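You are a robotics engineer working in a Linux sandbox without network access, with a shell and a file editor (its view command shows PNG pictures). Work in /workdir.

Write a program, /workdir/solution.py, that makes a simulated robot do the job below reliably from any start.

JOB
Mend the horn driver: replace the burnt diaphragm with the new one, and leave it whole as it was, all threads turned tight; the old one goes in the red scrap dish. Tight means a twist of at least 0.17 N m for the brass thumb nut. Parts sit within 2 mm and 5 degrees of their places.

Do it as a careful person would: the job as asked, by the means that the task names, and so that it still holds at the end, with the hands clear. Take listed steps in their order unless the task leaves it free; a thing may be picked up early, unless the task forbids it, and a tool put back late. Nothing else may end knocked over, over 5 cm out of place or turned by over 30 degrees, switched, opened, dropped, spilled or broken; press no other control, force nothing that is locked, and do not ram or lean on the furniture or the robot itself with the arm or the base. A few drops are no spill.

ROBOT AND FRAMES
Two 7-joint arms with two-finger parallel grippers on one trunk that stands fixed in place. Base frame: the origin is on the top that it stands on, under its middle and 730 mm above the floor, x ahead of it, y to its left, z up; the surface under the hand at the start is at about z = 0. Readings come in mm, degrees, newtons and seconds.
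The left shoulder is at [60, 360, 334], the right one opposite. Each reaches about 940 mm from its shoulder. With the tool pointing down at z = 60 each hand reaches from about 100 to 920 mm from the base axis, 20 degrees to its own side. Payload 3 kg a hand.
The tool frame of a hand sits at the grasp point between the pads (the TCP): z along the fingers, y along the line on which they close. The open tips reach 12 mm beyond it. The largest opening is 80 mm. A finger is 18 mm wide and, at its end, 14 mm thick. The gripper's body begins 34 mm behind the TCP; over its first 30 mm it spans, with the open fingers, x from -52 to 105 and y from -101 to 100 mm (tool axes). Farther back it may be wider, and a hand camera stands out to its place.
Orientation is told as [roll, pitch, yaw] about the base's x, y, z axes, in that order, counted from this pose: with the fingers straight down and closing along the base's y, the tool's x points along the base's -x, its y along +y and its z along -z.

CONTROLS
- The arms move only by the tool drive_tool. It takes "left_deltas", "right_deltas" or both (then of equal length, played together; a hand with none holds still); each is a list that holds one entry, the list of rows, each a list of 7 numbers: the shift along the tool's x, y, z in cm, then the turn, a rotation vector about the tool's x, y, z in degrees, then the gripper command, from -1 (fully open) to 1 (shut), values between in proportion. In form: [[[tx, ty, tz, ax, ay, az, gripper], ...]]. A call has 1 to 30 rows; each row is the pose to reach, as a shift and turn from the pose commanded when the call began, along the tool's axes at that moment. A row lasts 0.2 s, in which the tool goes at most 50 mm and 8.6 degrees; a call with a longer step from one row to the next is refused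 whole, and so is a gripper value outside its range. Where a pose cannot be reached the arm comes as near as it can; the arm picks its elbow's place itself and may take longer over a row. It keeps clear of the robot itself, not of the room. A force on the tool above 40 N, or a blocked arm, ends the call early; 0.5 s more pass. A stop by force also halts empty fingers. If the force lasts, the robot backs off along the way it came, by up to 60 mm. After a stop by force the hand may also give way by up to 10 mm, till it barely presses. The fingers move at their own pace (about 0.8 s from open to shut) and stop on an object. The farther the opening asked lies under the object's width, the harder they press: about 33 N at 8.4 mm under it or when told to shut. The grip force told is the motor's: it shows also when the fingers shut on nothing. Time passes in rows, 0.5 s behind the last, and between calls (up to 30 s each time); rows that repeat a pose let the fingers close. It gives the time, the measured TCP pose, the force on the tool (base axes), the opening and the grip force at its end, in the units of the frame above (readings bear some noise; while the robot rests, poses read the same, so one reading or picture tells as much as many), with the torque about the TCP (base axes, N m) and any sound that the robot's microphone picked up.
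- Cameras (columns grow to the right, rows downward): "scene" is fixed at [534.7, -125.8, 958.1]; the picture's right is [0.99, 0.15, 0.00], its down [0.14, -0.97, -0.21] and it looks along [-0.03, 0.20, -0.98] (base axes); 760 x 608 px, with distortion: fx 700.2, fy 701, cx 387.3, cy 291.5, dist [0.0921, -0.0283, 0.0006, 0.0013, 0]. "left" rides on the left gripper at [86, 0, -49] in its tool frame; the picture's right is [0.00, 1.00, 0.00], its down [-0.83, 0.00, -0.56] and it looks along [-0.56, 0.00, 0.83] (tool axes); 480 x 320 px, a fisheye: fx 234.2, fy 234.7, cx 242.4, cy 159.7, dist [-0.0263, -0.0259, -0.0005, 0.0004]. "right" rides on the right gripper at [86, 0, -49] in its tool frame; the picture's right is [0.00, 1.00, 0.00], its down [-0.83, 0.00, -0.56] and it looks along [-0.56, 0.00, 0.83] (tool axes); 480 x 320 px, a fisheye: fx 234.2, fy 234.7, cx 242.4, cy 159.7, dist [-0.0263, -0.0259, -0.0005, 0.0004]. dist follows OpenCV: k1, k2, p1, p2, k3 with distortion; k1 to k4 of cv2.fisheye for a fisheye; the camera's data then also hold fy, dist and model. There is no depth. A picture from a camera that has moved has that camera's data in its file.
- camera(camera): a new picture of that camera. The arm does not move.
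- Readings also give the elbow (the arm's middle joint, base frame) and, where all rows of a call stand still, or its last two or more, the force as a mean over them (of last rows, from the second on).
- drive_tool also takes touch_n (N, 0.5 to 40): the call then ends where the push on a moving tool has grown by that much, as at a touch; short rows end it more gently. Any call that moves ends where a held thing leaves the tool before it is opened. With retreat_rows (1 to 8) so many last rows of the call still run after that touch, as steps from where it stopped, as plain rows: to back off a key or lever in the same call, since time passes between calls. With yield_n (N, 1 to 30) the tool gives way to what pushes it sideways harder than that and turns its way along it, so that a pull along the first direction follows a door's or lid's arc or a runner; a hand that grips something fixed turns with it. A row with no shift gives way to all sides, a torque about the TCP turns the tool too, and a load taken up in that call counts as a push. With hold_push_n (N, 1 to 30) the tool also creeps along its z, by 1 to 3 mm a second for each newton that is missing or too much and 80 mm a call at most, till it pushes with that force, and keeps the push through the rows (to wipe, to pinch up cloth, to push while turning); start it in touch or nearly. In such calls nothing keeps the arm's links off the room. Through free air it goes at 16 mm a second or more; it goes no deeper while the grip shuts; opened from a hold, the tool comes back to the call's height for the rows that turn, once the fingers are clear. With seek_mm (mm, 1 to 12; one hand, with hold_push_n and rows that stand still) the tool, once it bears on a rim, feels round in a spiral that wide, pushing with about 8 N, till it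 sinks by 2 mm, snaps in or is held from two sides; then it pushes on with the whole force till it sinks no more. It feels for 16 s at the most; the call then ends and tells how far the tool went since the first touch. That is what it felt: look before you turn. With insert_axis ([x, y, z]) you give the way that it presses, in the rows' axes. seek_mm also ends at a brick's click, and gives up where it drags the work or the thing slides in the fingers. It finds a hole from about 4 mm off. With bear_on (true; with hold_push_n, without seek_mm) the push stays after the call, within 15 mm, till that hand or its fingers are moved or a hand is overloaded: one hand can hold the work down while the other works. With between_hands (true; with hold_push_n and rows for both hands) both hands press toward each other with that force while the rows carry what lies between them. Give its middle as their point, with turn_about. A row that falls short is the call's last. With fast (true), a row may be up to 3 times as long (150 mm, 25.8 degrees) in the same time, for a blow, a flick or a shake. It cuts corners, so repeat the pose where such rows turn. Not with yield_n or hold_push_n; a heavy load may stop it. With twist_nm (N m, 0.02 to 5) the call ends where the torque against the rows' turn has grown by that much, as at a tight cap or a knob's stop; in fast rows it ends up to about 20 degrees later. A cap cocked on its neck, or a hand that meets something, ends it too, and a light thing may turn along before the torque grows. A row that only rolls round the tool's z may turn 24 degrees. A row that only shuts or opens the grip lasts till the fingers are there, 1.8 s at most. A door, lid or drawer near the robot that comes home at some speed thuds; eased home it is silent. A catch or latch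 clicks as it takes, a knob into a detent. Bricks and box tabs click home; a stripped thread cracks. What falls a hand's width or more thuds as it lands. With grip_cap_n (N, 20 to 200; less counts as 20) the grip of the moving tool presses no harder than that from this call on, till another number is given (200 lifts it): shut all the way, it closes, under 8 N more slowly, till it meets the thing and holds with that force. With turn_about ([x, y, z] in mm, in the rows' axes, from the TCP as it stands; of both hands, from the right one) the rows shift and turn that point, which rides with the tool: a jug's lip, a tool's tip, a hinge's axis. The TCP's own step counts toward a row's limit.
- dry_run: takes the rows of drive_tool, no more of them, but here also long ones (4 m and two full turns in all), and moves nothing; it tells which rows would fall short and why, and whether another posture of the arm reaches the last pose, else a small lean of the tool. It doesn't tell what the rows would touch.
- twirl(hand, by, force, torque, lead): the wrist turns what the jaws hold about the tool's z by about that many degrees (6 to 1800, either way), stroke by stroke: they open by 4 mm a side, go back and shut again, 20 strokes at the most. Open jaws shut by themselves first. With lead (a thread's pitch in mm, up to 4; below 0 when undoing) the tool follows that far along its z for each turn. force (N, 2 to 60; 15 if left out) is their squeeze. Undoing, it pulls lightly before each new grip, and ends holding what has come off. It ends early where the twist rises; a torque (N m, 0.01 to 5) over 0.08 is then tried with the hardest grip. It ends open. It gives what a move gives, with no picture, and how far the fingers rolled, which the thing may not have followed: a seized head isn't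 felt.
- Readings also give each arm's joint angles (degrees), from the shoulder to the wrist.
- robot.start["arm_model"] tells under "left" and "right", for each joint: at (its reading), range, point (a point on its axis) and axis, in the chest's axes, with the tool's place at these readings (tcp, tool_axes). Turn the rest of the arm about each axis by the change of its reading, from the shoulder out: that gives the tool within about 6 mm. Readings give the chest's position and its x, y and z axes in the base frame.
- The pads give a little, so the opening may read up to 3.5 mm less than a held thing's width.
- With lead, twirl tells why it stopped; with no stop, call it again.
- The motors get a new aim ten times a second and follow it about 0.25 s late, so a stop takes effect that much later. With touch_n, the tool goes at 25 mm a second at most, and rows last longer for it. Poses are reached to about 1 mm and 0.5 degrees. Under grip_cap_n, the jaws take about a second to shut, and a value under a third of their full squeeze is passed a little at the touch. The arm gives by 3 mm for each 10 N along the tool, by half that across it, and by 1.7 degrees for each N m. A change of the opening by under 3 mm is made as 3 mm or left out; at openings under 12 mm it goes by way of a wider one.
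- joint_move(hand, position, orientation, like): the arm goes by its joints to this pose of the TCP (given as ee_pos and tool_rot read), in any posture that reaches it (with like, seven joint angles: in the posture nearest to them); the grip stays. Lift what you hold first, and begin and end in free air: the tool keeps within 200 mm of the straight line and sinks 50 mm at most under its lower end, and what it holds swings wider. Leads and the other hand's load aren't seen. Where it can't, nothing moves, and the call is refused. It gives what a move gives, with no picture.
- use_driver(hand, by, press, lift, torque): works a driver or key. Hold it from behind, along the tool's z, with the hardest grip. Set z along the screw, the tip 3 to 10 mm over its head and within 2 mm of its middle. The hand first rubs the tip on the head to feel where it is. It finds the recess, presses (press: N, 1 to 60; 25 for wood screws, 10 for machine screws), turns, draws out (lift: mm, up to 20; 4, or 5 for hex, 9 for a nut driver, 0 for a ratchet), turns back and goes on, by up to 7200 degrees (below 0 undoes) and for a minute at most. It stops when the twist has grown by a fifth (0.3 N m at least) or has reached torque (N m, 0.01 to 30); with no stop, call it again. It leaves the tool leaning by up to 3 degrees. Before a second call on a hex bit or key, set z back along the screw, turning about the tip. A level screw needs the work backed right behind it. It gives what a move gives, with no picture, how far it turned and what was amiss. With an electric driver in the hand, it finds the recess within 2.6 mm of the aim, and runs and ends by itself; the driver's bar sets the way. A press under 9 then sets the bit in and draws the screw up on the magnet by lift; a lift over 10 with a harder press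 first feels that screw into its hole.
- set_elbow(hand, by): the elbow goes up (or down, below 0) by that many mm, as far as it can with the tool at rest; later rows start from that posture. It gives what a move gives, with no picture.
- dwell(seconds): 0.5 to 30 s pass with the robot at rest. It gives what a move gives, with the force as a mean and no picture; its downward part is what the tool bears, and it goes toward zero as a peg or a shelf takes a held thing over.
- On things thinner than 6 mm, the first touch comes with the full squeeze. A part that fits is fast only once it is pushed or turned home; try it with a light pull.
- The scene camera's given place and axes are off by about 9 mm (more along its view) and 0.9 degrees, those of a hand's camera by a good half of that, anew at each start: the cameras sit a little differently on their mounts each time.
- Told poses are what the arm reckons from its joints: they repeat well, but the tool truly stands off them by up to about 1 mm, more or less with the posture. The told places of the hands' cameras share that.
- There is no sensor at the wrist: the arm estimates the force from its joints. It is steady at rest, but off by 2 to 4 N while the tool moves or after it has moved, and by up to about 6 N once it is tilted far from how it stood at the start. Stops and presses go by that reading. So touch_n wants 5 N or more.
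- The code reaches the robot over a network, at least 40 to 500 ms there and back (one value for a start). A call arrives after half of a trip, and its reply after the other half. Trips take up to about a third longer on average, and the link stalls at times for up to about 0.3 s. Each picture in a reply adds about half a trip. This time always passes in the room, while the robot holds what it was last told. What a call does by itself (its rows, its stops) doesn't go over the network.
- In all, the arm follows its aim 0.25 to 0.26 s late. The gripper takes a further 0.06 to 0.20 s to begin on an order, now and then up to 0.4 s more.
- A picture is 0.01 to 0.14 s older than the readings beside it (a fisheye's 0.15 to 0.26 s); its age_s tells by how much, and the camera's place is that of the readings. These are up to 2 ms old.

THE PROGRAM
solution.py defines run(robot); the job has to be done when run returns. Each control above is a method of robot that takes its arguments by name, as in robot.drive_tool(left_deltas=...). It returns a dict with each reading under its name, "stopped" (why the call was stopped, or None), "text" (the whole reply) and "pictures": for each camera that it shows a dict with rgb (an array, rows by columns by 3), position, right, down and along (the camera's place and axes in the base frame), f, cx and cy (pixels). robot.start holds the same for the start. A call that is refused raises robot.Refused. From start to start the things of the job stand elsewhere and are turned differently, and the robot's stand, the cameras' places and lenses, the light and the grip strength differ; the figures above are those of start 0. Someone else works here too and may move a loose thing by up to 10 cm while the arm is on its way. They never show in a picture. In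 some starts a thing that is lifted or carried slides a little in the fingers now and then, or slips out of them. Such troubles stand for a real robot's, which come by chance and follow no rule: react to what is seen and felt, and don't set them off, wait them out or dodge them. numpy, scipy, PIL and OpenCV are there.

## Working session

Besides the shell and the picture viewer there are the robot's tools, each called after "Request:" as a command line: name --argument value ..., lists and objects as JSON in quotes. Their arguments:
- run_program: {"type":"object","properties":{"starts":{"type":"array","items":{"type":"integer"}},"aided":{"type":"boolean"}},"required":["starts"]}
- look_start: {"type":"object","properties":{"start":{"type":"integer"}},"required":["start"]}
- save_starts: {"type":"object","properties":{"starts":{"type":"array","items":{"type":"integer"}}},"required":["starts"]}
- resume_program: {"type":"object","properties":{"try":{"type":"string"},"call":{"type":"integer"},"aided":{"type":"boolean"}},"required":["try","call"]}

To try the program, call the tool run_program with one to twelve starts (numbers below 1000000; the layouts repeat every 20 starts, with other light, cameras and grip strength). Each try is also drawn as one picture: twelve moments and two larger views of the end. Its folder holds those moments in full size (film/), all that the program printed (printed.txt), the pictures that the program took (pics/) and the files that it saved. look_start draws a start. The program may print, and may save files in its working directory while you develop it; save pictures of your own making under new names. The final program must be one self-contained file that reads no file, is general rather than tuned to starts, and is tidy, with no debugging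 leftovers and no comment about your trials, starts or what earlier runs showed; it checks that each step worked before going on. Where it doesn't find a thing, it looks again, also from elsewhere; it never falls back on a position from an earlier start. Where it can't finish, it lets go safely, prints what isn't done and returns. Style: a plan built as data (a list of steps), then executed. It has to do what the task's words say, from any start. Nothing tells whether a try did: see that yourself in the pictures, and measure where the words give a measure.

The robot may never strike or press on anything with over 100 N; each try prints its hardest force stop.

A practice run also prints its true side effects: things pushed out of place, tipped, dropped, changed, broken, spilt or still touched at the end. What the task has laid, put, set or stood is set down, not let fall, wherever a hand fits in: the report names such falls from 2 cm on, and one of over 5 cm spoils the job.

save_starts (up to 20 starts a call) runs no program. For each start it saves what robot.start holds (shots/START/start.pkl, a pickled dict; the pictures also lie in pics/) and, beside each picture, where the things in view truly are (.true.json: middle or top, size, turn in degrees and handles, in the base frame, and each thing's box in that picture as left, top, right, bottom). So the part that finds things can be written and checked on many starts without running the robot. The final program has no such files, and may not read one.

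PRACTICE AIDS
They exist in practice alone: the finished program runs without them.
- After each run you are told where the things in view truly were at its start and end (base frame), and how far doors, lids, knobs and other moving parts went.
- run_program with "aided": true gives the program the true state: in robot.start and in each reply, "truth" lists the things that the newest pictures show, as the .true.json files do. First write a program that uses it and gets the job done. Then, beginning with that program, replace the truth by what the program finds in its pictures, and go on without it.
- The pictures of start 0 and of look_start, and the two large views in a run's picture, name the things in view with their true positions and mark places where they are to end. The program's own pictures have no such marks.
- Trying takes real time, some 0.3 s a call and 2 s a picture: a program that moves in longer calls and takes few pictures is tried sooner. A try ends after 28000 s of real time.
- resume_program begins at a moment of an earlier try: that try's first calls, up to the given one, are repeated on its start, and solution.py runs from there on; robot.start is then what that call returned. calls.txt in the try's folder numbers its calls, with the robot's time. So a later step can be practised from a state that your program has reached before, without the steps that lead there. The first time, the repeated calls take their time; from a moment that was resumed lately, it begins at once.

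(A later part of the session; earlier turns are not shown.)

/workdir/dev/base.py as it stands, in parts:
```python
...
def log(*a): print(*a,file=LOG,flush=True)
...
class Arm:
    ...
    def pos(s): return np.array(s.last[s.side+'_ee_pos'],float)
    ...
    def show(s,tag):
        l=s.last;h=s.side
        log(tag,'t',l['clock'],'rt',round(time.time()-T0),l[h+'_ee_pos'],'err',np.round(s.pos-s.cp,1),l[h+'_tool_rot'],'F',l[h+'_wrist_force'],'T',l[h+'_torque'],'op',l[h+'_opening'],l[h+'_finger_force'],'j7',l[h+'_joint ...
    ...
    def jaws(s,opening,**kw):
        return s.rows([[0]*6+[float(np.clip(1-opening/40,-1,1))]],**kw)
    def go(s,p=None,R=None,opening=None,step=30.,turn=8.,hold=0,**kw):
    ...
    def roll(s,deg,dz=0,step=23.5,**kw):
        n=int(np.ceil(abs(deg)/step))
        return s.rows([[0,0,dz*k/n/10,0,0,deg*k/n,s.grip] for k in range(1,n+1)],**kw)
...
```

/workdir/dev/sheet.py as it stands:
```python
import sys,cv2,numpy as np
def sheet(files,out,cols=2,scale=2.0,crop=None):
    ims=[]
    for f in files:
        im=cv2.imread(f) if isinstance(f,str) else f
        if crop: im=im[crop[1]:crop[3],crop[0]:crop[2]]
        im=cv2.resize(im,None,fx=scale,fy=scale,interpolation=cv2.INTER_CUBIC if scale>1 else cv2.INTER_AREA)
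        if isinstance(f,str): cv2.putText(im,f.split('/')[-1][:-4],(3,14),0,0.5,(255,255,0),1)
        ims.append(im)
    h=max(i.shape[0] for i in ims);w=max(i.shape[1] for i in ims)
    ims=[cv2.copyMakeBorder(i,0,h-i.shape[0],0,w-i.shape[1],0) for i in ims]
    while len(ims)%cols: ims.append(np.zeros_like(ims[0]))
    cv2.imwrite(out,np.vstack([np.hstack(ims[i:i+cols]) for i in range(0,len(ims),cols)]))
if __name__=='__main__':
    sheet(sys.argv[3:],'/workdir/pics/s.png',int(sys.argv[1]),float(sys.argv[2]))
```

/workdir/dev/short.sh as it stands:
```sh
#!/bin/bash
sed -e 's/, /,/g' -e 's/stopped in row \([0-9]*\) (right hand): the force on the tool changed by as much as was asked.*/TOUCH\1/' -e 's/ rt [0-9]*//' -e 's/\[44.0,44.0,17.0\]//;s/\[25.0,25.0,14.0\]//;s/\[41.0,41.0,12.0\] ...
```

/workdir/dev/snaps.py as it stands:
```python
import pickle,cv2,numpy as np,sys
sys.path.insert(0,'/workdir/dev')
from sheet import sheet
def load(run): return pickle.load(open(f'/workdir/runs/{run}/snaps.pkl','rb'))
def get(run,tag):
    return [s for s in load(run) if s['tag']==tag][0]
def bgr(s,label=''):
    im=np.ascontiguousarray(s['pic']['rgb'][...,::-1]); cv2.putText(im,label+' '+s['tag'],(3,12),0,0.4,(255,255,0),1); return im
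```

View /workdir/pics/s.png

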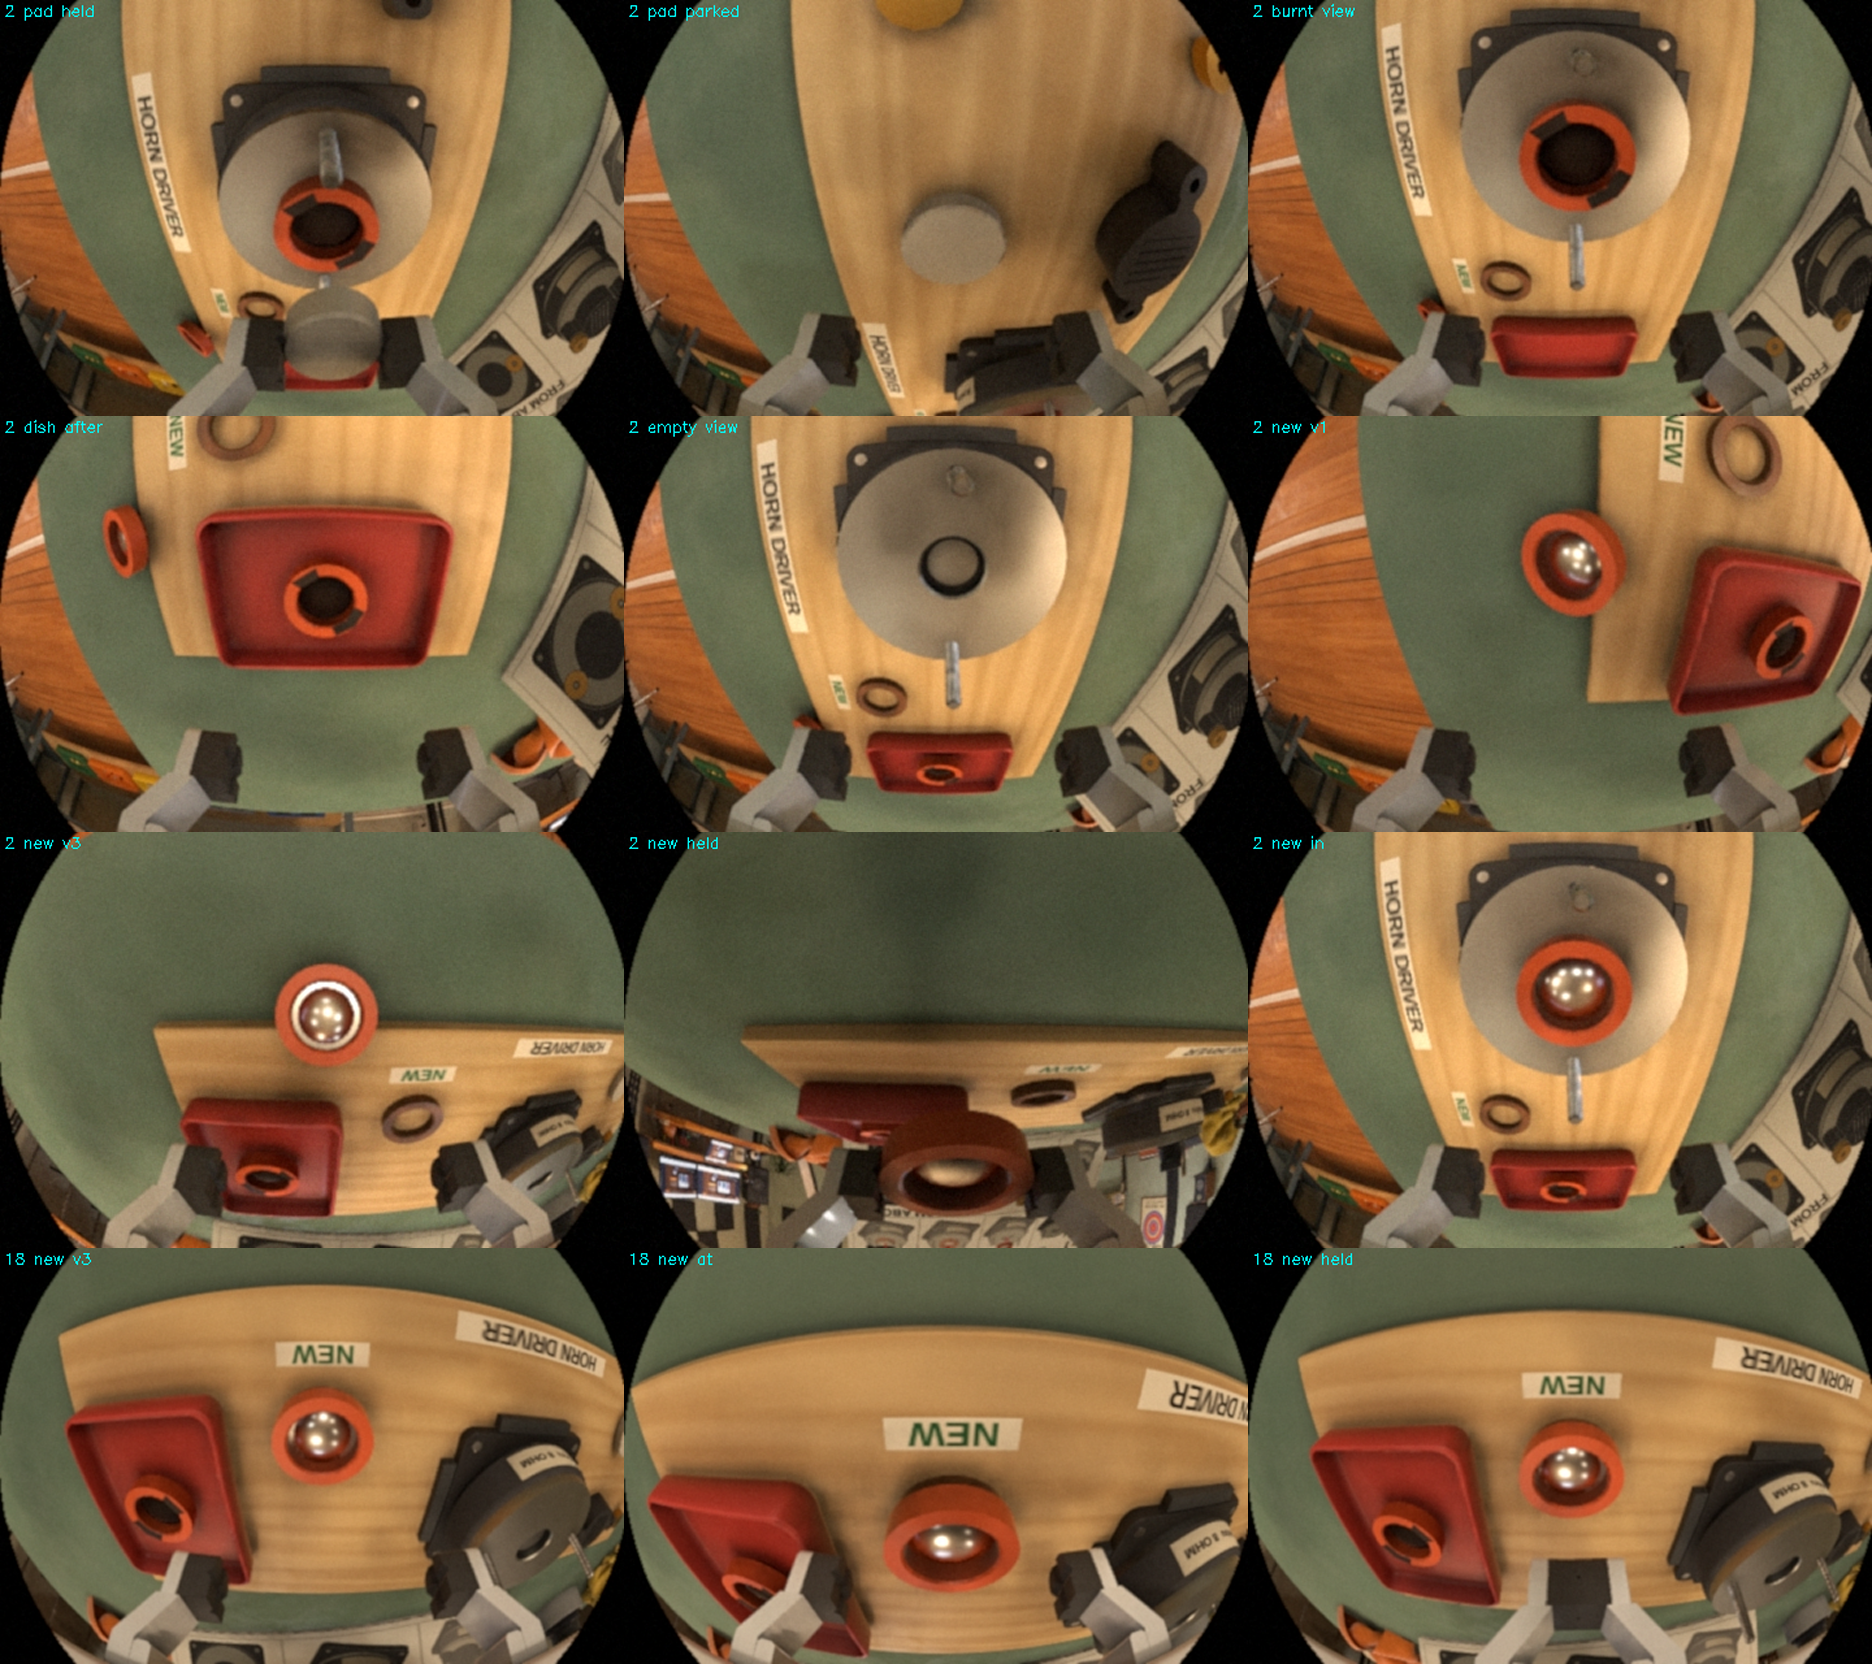

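```bash
cd /workdir; cat > dev/e5.py <<'EOF'
def tz(A): return A.last['right_torque'][2]
def nut(A,c):
    r=A.r.camera(camera='right')
    t=min([t for t in r['truth'] if 'nut' in t['name']],key=lambda t:np.linalg.norm(np.array(t['centre'][:2])-c))
    b=[t['yaw'] for t in r['truth'] if 'magnet' in t['name']]
    return t['yaw'],t['centre'][2],b
def run(robot):
    L=Arm(robot,'left'); A=Arm(robot,'right')
    L.go([L.pos[0],L.pos[1],420]); L.go([520,480,420])
    c=np.array([389.6,-20.8])
    A.go([*c,200],45,36); A.go([*c,120],45,hold=1)
    out=[]
    for i in range(12):
        A.roll(5,step=2.5); out.append(tz(A))
    log('free cw',out); out=[]
    for i in range(6):
        A.roll(-10,step=2.5); out.append(tz(A))
    log('free ccw',out)
    for tw in (0.06,0.1,0.15):
        A.roll(-60); A.roll(10,step=5); A.roll(90,step=3,twist_nm=tw); A.show('free twist %g'%tw); A.go(None,45)
    A.go([*c,93.5],45,step=10,hold=1); A.jaws(0,grip_cap_n=20); A.show('shut')
    for i in range(10):
        A.roll(-2,step=2); log('undo',A.yaw,tz(A),nut(A,c))
    A.roll(-30,step=6); log('undo',A.yaw,tz(A),nut(A,c))
    A.roll(24,step=6); log('do',A.yaw,tz(A),nut(A,c))
    for i in range(26):
        A.roll(3,step=3); log('do',A.yaw,tz(A),nut(A,c),A.opening,A.last['right_finger_force'],A.last.get('sound',''),A.last['stopped'])
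    log(A.last['text'])
    A.jaws(36); A.show('open'); A.go(None,60); A.jaws(0,grip_cap_n=200); A.show('hard')
    for i in range(14):
        A.roll(4,step=4); log('hard',A.yaw,tz(A),nut(A,c),A.opening,A.last['right_finger_force'],[k for k in A.last['text'].split('\n') if 'sound' in k or 'crack' in k],A.last['stopped'])
    A.jaws(36); A.go([*c,130])
EOF
cat dev/base.py dev/e5.py > solution.py; for s in 2 5 9 14 7 18; do grep -h -A3 'seat exp 99\|n. seek\|^twirl' runs/005_start$s/log.txt | grep brass | awk '{printf "%s%s%s:%s ", $5,$6,$7,$11}'; echo; done
```

```text
[390.0,-22.0,92.0]:-81.0 [222.0,-117.0,16.0]:-83.0 [389.0,-22.0,86.0]:-92.0 [222.0,-118.0,16.0]:-83.0 [389.0,-22.0,86.0]:-92.0 [444.0,33.0,92.0]:-84.0 [389.0,-22.0,86.0]:-92.0 [444.0,33.0,86.0]:-93.0 
[389.0,-21.0,92.0]:-84.0 [223.0,-117.0,16.0]:-82.0 [389.0,-21.0,86.0]:-94.0 [222.0,-117.0,16.0]:-82.0 [389.0,-21.0,86.0]:-94.0 [444.0,34.0,92.0]:-82.0 [389.0,-21.0,86.0]:-94.0 [444.0,34.0,86.0]:-91.0 
[390.0,-21.0,92.0]:-101.0 [222.0,-116.0,16.0]:-91.0 [390.0,-21.0,86.0]:-112.0 [222.0,-116.0,16.0]:-91.0 [390.0,-21.0,86.0]:-112.0 [445.0,34.0,92.0]:-90.0 [389.0,-22.0,86.0]:-112.0 [445.0,34.0,86.0]:-99.0 
[389.0,-21.0,92.0]:-91.0 [222.0,-116.0,16.0]:-90.0 [389.0,-21.0,86.0]:-104.0 [222.0,-116.0,16.0]:-90.0 [388.0,-22.0,86.0]:-104.0 [443.0,33.0,92.0]:-90.0 [388.0,-21.0,86.0]:-104.0 [443.0,34.0,86.0]:-100.0 
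[390.0,-21.0,92.0]:-83.0 [222.0,-117.0,16.0]:-84.0 [390.0,-22.0,86.0]:-93.0 [223.0,-118.0,16.0]:-84.0 [390.0,-22.0,86.0]:-93.0 [445.0,34.0,92.0]:-88.0 [389.0,-23.0,86.0]:-93.0 [444.0,33.0,86.0]:-95.0 
[390.0,-21.0,92.0]:-89.0 [222.0,-117.0,16.0]:-81.0 [389.0,-22.0,86.0]:-100.0 [222.0,-118.0,16.0]:-81.0 [389.0,-21.0,86.0]:-100.0 [444.0,34.0,92.0]:-92.0 [390.0,-21.0,86.0]:-100.0 [445.0,34.0,86.0]:-102.0 
```

Request:
run_program --starts '[1,14,9]' --aided true

```text
start 1: the program ran to its end; ended at 165 s after 145 calls; force stops 0; side effects: none; picture: runs/006_start1/film.png
truly, at the start (base frame, mm): new diaphragm middle [605.0, -13.0, 9.0], turned 69.0 degrees; driver cover middle [417.0, 7.0, 67.0], turned 45.0 degrees; brass thumb nut middle [390.0, -21.0, 86.0], turned 45.0 degrees; brass thumb nut middle [445.0, 35.0, 86.0], turned 45.0 degrees; red scrap dish top [575.0, 158.0, 13.0], turned 45.0 degrees; horn driver leaflet middle [272.0, 269.0, 133.0], turned 52.0 degrees; red scrap dish middle [575.0, 158.0, 20.0], turned 45.0 degrees; horn driver magnet middle [417.0, 7.0, 51.0], turned 45.0 degrees; driver repair board middle [421.0, 3.0, 8.0], turned 45.0 degrees; orange cloth middle [492.0, 518.0, 19.0], its own corners [[582.0, 475.0, 1.0], [563.0, 558.0, 1.0], [448.0, 513.0, 23.0], [507.0, 464.0, 1.0]], 22% lying open
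truly, at the end (base frame, mm): new diaphragm middle [605.0, -13.0, 9.0], turned 69.0 degrees; driver cover middle [417.0, 7.0, 67.0], turned 44.0 degrees; brass thumb nut middle [389.0, -20.0, 86.0], turned 31.0 degrees; brass thumb nut middle [445.0, 34.0, 86.0], turned 45.0 degrees; red scrap dish top [575.0, 158.0, 13.0], turned 45.0 degrees; horn driver magnet middle [417.0, 7.0, 51.0], turned 44.0 degrees; driver repair board middle [421.0, 3.0, 8.0], turned 45.0 degrees; red scrap dish middle [575.0, 158.0, 20.0], turned 45.0 degrees; horn driver leaflet middle [272.0, 269.0, 133.0], turned 52.0 degrees; orange cloth middle [492.0, 518.0, 19.0], its own corners [[582.0, 475.0, 1.0], [563.0, 558.0, 1.0], [448.0, 513.0, 23.0], [507.0, 464.0, 1.0]], 22% lying open

start 14: the program ran to its end; ended at 130 s after 145 calls; force stops 0; side effects: none; picture: runs/006_start14/film.png
truly, at the start (base frame, mm): new diaphragm middle [628.0, 64.0, 18.0], turned 144.0 degrees; driver cover middle [417.0, 7.0, 67.0], turned 45.0 degrees; brass thumb nut middle [390.0, -21.0, 86.0], turned 45.0 degrees; brass thumb nut middle [445.0, 35.0, 86.0], turned 45.0 degrees; red scrap dish top [492.0, 151.0, 13.0], turned 77.0 degrees; red scrap dish middle [492.0, 151.0, 20.0], turned 77.0 degrees; orange cloth middle [491.0, 519.0, 19.0], its own corners [[582.0, 476.0, 1.0], [563.0, 558.0, 1.0], [447.0, 513.0, 23.0], [507.0, 464.0, 1.0]], 22% lying open; horn driver leaflet middle [270.0, 279.0, 133.0], turned 50.0 degrees; horn driver magnet middle [417.0, 7.0, 51.0], turned 45.0 degrees; driver repair board middle [421.0, 4.0, 8.0], turned 45.0 degrees
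truly, at the end (base frame, mm): new diaphragm middle [628.0, 64.0, 18.0], turned 144.0 degrees; driver cover middle [417.0, 7.0, 67.0], turned 45.0 degrees; brass thumb nut middle [390.0, -20.0, 86.0], turned 31.0 degrees; brass thumb nut middle [445.0, 34.0, 86.0], turned 45.0 degrees; red scrap dish top [492.0, 151.0, 13.0], turned 77.0 degrees; horn driver magnet middle [417.0, 7.0, 51.0], turned 45.0 degrees; driver repair board middle [421.0, 4.0, 8.0], turned 45.0 degrees; red scrap dish middle [492.0, 151.0, 20.0], turned 77.0 degrees; horn driver leaflet middle [270.0, 279.0, 133.0], turned 50.0 degrees; orange cloth middle [491.0, 519.0, 19.0], its own corners [[582.0, 476.0, 1.0], [563.0, 558.0, 1.0], [447.0, 513.0, 23.0], [507.0, 464.0, 1.0]], 22% lying open

start 9: the program ran to its end; ended at 119 s after 145 calls; force stops 0; side effects: none; picture: runs/006_start9/film.png
truly, at the start (base frame, mm): new diaphragm middle [566.0, 33.0, 18.0], turned 4.0 degrees; driver cover middle [417.0, 7.0, 67.0], turned 45.0 degrees; brass thumb nut middle [390.0, -21.0, 86.0], turned 45.0 degrees; brass thumb nut middle [445.0, 35.0, 86.0], turned 45.0 degrees; red scrap dish top [575.0, 158.0, 13.0], turned 45.0 degrees; red scrap dish middle [575.0, 158.0, 20.0], turned 45.0 degrees; horn driver magnet middle [417.0, 7.0, 51.0], turned 45.0 degrees; driver repair board middle [421.0, 3.0, 8.0], turned 45.0 degrees; horn driver leaflet middle [260.0, 276.0, 133.0], turned 46.0 degrees; orange cloth middle [492.0, 518.0, 19.0], its own corners [[582.0, 475.0, 1.0], [563.0, 558.0, 1.0], [448.0, 513.0, 23.0], [507.0, 464.0, 1.0]], 22% lying open
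truly, at the end (base frame, mm): new diaphragm middle [566.0, 33.0, 18.0], turned 3.0 degrees; driver cover middle [417.0, 7.0, 67.0], turned 45.0 degrees; brass thumb nut middle [389.0, -20.0, 86.0], turned 30.0 degrees; brass thumb nut middle [445.0, 34.0, 86.0], turned 45.0 degrees; red scrap dish top [575.0, 158.0, 13.0], turned 45.0 degrees; horn driver magnet middle [417.0, 7.0, 51.0], turned 45.0 degrees; driver repair board middle [421.0, 3.0, 8.0], turned 45.0 degrees; red scrap dish middle [575.0, 158.0, 20.0], turned 45.0 degrees; horn driver leaflet middle [260.0, 276.0, 133.0], turned 46.0 degrees; orange cloth middle [492.0, 518.0, 19.0], its own corners [[582.0, 475.0, 1.0], [563.0, 558.0, 1.0], [448.0, 513.0, 23.0], [507.0, 464.0, 1.0]], 22% lying open
```

```bash
cd /workdir; grep -v '^left\|^right\|^chest\|^clock' runs/006_start14/log.txt | dev/short.sh | cut -c1-190 | sed 's/None//;s/np.float64//'; for s in 1 9; do grep '^free' runs/006_start$s/log.txt | dev/short.sh | cut -c1-190;  grep '^undo\|^do\|^hard -*[0-9]' runs/006_start$s/log.txt | awk '{printf "%s/%s/%s ", $2,$3,$4}' | tr -d '(,' | sed 's/\.0 / /g'; echo; done
```

```text
free cw [0.18,0.11,0.04,-0.03,0.01,0,0.02,0.03,-0.1,0.01,-0.01,-0.06]
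free ccw [-0.06,-0.09,-0.22,-0.1,0.02,0.03]
free twist 0.06 t 35.3 [389.4,-20.6,120.1] [0,-0.1,71.3] F [1.1,0.6,1.2] T [-0.22,-0.04,0.12] op 35.5 0.1 j7 -18.9 stopped in row 10 (right hand): the torque grew by the amount asked; the co
free twist 0.1 t 45.8 [389.9,-20.8,119.8] [0,0.1,4.8] F [1.1,1.3,1] T [-0.41,0.11,0.06] op 35.5 0.1 j7 45.0  
free twist 0.15 t 56.8 [389.7,-20.5,119.7] [0,0.1,5] F [1.2,0.9,0.7] T [-0.23,0,-0.19] op 35.5 0.1 j7 44.9  
shut t 61.6 [389.8,-20.8,93.4] [0,0.1,45] F [-0.1,1,1.4] T [-0.4,0.11,0.24] op 24.3 20.3 j7 8.9  
undo 46.6 0.15 (45,86,[45])
undo 48.8 0.02 (45,86,[45])
undo 50.8 0.06 (45,86,[45])
undo 53.1 0.16 (45,86,[45])
undo 54.7 0.14 (45,86,[45])
undo 57.0 0.11 (45,86,[45])
undo 58.6 0.09 (45,86,[45])
undo 60.5 -0.06 (45,86,[45])
undo 62.4 -0.17 (47,86,[45])
undo 64.5 -0.2 (49,86,[45])
undo 95.0 -0.02 (79,86,[45])
do 70.9 0.06 (55,86,[45])
do 68.1 0.13 (53,86,[45]) 23.8 18.0  
do 65.2 0.2 (50,86,[45]) 23.8 18.7  
do 62.3 0.3 (48,86,[45]) 23.8 18.2  
do 59.5 0.28 (46,86,[45]) 23.8 18.3  
do 56.3 0.28 (44,86,[45]) 23.9 18.1  
do 53.1 0.31 (44,86,[45]) 24.1 19.1  
do 50.4 0.29 (44,86,[45]) 24.1 19.5  
do 46.9 0.21 (44,86,[45]) 24.3 20.4  
do 44.0 0.1 (44,86,[45]) 24.3 20.4  
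do 41.2 0.1 (44,86,[45]) 24.3 20.4  
do 38.0 0.17 (44,86,[45]) 24.3 20.3  
do 34.9 -0.01 (44,86,[45]) 24.1 19.2  
do 31.9 0.01 (44,86,[45]) 23.9 18.3  
do 29.2 0.05 (44,86,[45]) 23.8 18.2  
do 26.3 0.07 (43,86,[45]) 23.8 18.8  
do 23.1 0.16 (43,86,[45]) 23.9 18.5  
do 20.3 0.19 (43,86,[45]) 24.1 19.8  
do 16.9 0.16 (43,86,[45]) 24.3 20.8  
do 14.2 0.1 (43,86,[45]) 24.3 20.1  
do 11.1 0.19 (43,86,[45]) 24.3 20.3  
do 8.2 0.05 (43,86,[45]) 24.3 20.4  
do 5.1 0.02 (43,86,[45]) 24.1 19.6  
do 1.9 0.04 (43,86,[45]) 23.9 19.1  
do -1.0 0.2 (43,86,[45]) 23.9 18.3  
do -3.7 0.27 (43,86,[45]) 23.9 19.0  
do -6.6 0.19 (43,86,[45]) 23.9 18.7  
open t 108.0 [389.9,-20.7,93.2] [0,0.1,-7.2] F [1.9,0.2,0.5] T [-0.21,0.09,0.05] op 35.9 0.1 j7 57.2  
hard t 111.6 [389.8,-20.8,93.4] [-0.1,0.1,60] F [-0.6,1.9,0.3] T [-0.32,-0.15,-0.06] op 23.6 42.3 j7 -4.5  
hard 56.3 0.26 (42,86,[45]) 23.6 41.9 [] 
hard 52.5 0.29 (39,86,[45]) 23.6 42.0 [] 
hard 48.6 0.32 (36,86,[45]) 23.6 41.7 [] 
hard 44.8 0.41 (34,86,[45]) 23.6 42.2 [] 
hard 40.5 0.37 (32,86,[45]) 23.8 42.2 [] 
hard 36.4 0.39 (32,86,[45]) 23.9 41.8 [] 
hard 32.3 0.35 (32,86,[45]) 23.9 42.3 [] 
hard 28.4 0.19 (32,86,[45]) 23.9 42.1 [] 
hard 24.0 0.15 (32,86,[45]) 23.8 41.9 [] 
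hard 20.2 0.12 (32,86,[45]) 23.6 42.2 [] 
hard 16.4 0.19 (32,86,[45]) 23.6 42.2 [] 
hard 12.6 0.58 (31,86,[45]) 23.6 41.9 [] 
hard 8.5 0.45 (31,86,[45]) 23.8 41.8 [] 
hard 4.6 0.35 (31,86,[45]) 23.9 42.0 [] 
free cw [-0.14,0.05,-0.03,-0.02,-0.29,-0.07,-0.15,-0.13,-0.16,-0.08,-0.16,-0.26]
free ccw [0.03,-0.16,0.08,-0.1,-0.05,-0.17]
free twist 0.06 t 39.2 [390.1,-21.3,119.4] [0.1,0,88] F [1.3,0.7,0.3] T [-0.11,0.1,-0.01] op 35.6 0.1 j7 -34.8 stopped in row 4 (right hand): the torque grew by the amount asked; the command
free twist 0.1 t 50.9 [390.4,-21.3,119] [0.1,0,5.2] F [0.2,-0.5,0.7] T [-0.04,-0.16,0.04] op 35.6 0.1 j7 44.5  
free twist 0.15 t 63.8 [390.3,-21.3,118.9] [0.1,0,4.7] F [0.2,-0.1,-0.4] T [-0.23,0.07,-0.07] op 35.6 0.0 j7 44.9  
46.9/-0.16/45 49.1/-0.02/45 51.1/0.01/45 52.8/-0.11/46 55.1/-0.13/46 56.9/-0.12/46 59.0/-0.19/46 60.7/-0.22/46 62.6/-0.14/48 64.7/0.09/50 95.1/-0.06/80 71.2/0.04/56 68.2/-0.01/53 65.4/0.0/50 62.4/0.18/47 59.3/0.22/45 56.7/0.1/43 53.6/0.15/41 50.4/0.0/41 47.5/0.06/41 44.4/0.35/41 41.2/0.29/41 38.3/0.0/41 35.2/-0.05/41 32.3/0.07/41 29.1/-0.09/41 26.5/0.02/41 23.6/0.28/40 20.5/0.13/40 17.5/0.17/40 14.2/0.03/40 11.5/0.01/40 8.4/0.03/40 5.3/0.01/40 2.3/0.07/40 -0.8/-0.06/40 -3.7/0.15/40 -6.4/0.16/40 56.4/0.08/40 52.8/0.33/39 48.8/0.14/36 44.8/0.32/33 40.7/0.36/33 36.5/0.22/32 32.6/0.21/32 28.6/0.1/32 24.4/-0.12/32 20.4/-0.06/32 16.7/0.1/32 13.0/0.43/32 8.9/0.17/31 4.7/0.2/31 
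free cw [0.28,0.22,0.07,0.03,-0.02,0.01,0.02,-0.03,-0.06,0.03,-0.04,-0.06]
free ccw [-0.05,0.04,0.17,0.14,0.13,0.06]
free twist 0.06 t 33.8 [390.1,-20.9,119.7] [0.1,-0.2,50.3] F [-0.8,0.3,-1.3] T [-0.11,-0.13,0.12] op 36.0 0.1 j7 -0.5 stopped in row 17 (right hand): the torque grew by the amount asked; the
free twist 0.1 t 43.4 [389.9,-20.8,119.7] [-0.1,0.2,4.8] F [0.2,0.8,0.1] T [-0.15,-0.05,-0.11] op 36.0 0.1 j7 43.7  
free twist 0.15 t 55.2 [389.9,-20.6,119.5] [-0.1,-0.2,4.8] F [0.1,-0.5,-0.4] T [0.1,-0.08,0.08] op 36.0 0.0 j7 44.3  
46.8/0.06/45 48.8/0.1/45 50.7/0.13/45 52.9/0.15/45 54.6/0.1/45 57.0/0.22/45 58.7/-0.04/45 60.6/-0.14/45 62.3/-0.14/46 64.6/-0.05/48 95.2/0.11/79 71.3/0.17/55 68.2/0.22/53 65.4/0.29/51 62.1/0.31/48 59.2/0.27/46 56.5/0.28/45 53.1/0.28/45 50.3/0.28/45 47.2/0.15/45 44.2/0.18/45 41.3/0.16/45 38.0/0.12/45 35.2/0.09/45 32.1/0.22/45 29.2/0.31/45 26.4/0.32/45 23.1/0.34/45 20.3/0.31/45 17.0/0.24/45 14.0/0.21/45 10.9/0.11/45 7.9/0.11/45 5.1/0.05/45 1.8/0.06/45 -1.0/0.23/45 -3.6/0.27/44 -6.7/0.21/44 56.4/0.23/42 52.6/0.32/39 48.6/0.34/36 44.7/0.47/34 40.8/0.41/32 36.4/0.38/31 32.3/0.24/31 28.3/0.09/31 24.2/0.17/31 20.1/0.06/31 16.4/0.21/31 12.6/0.32/31 8.7/0.25/31 4.6/0.23/30 
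```

```bash
cd /workdir; grep -h '^hard t' runs/006_*/log.txt | dev/short.sh | cut -c1-120; cat > dev/chroma.py <<'EOF'
from snaps import *
runs=['004_start0','004_start12','005_start2','005_start5','005_start9','005_start14','005_start7','005_start18']
ims=[]
for r in runs:
    try: s=get(r,'n1 parked')
    except: s=[s for s in load(r) if s['tag']=='parked'][1]
    a=bgr(s,r[-7:])[20:260,60:420]
    s2=get(r,'cal2'); b=bgr(s2)[0:240,60:420]
    def ch(im):
        L=np.log(cv2.GaussianBlur(im.astype(np.float32),(0,0),0.8)+4)
        y=L[...,1]-L[...,0]
        return cv2.cvtColor(np.clip(y*160,0,255).astype(np.uint8),cv2.COLOR_GRAY2BGR)
    ims+=[a,ch(a),b,ch(b)]
sheet(ims,'/workdir/pics/s.png',8,0.68)
EOF
cd dev; python3 chroma.py
```

```text
hard t 139.1 [389.3,-20.6,93.1] [-0.2,0.1,60.2] F [-0.6,0.1,0.9] T [-0.14,0.06,-0.21] op 23.8 36.5 j7 -4.5  
hard t 111.6 [389.8,-20.8,93.4] [-0.1,0.1,60] F [-0.6,1.9,0.3] T [-0.32,-0.15,-0.06] op 23.6 42.3 j7 -4.5  
hard t 103.2 [389.5,-20.5,93.7] [-0.1,0,60.1] F [-0.8,0.4,1.6] T [-0.06,-0.01,-0.12] op 23.4 44.9 j7 -7.0  
```

View /workdir/pics/s.png

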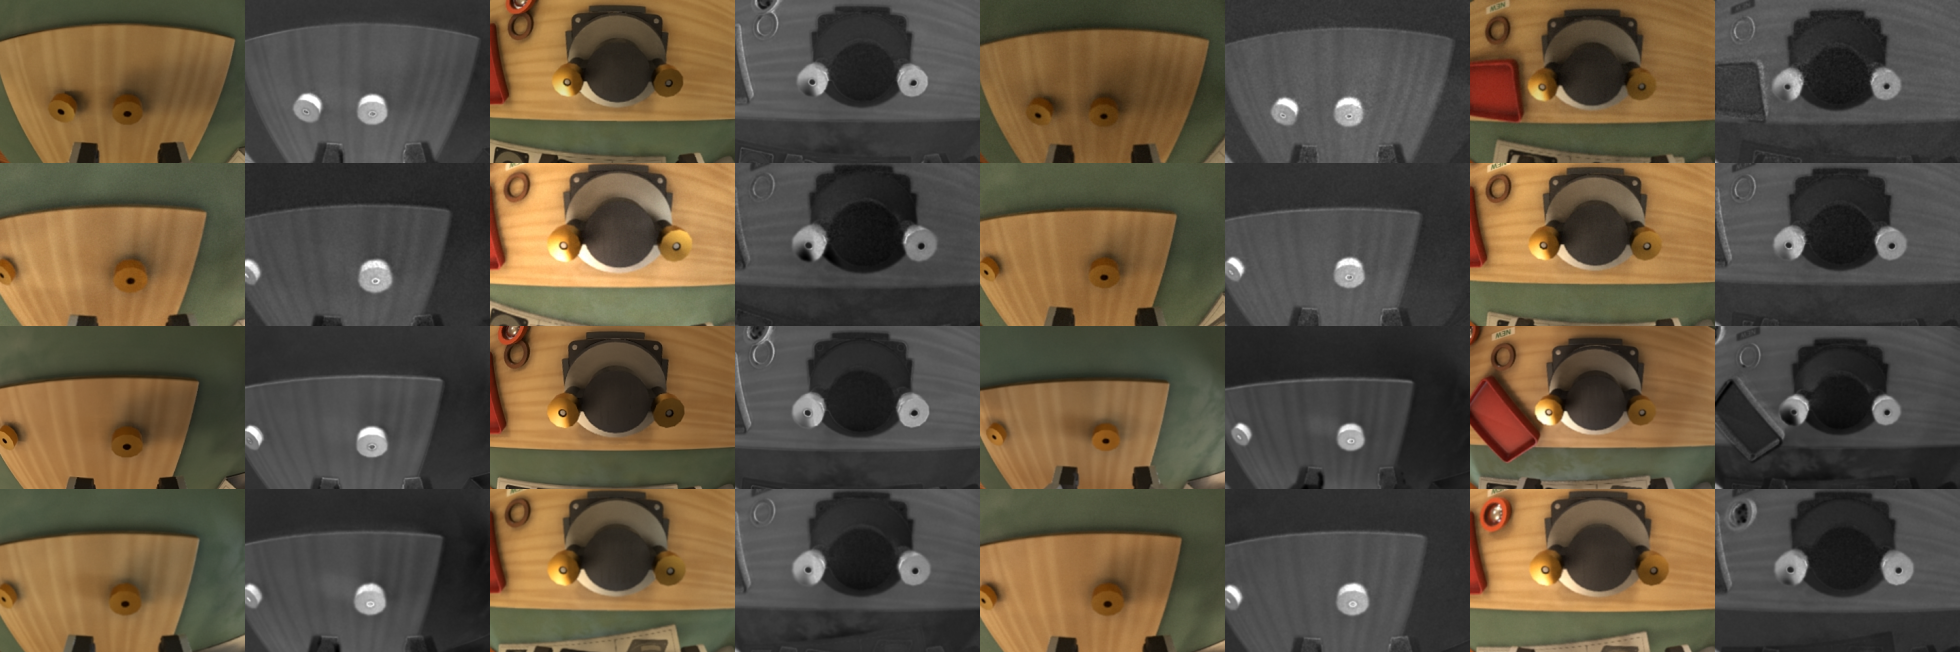

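```bash
cd /workdir/dev; python3 -c "
from snaps import *
a=bgr(get('005_start7','n0 parked'))[190:320,130:360]; b=bgr(get('005_start7','n0 held'))[190:320,130:360]
c=bgr(get('005_start14','n1 at back'))[190:320,130:360]; d=bgr(get('005_start14','new held2'))[190:320,130:360]
e=bgr(get('005_start5','cal1'))[10:210,140:340]; f=bgr(get('005_start5','n1 over'))[100:300,140:340]
sheet([a,b,c,d],'/workdir/pics/a.png',2,3.5); sheet([e,f],'/workdir/pics/b.png',2,4.025)
A=cv2.imread('/workdir/pics/a.png');B=cv2.imread('/workdir/pics/b.png')
cv2.imwrite('/workdir/pics/s.png',np.vstack([A[:,:1610],B[:,:1610]]))"
```

```text
(no output)
```

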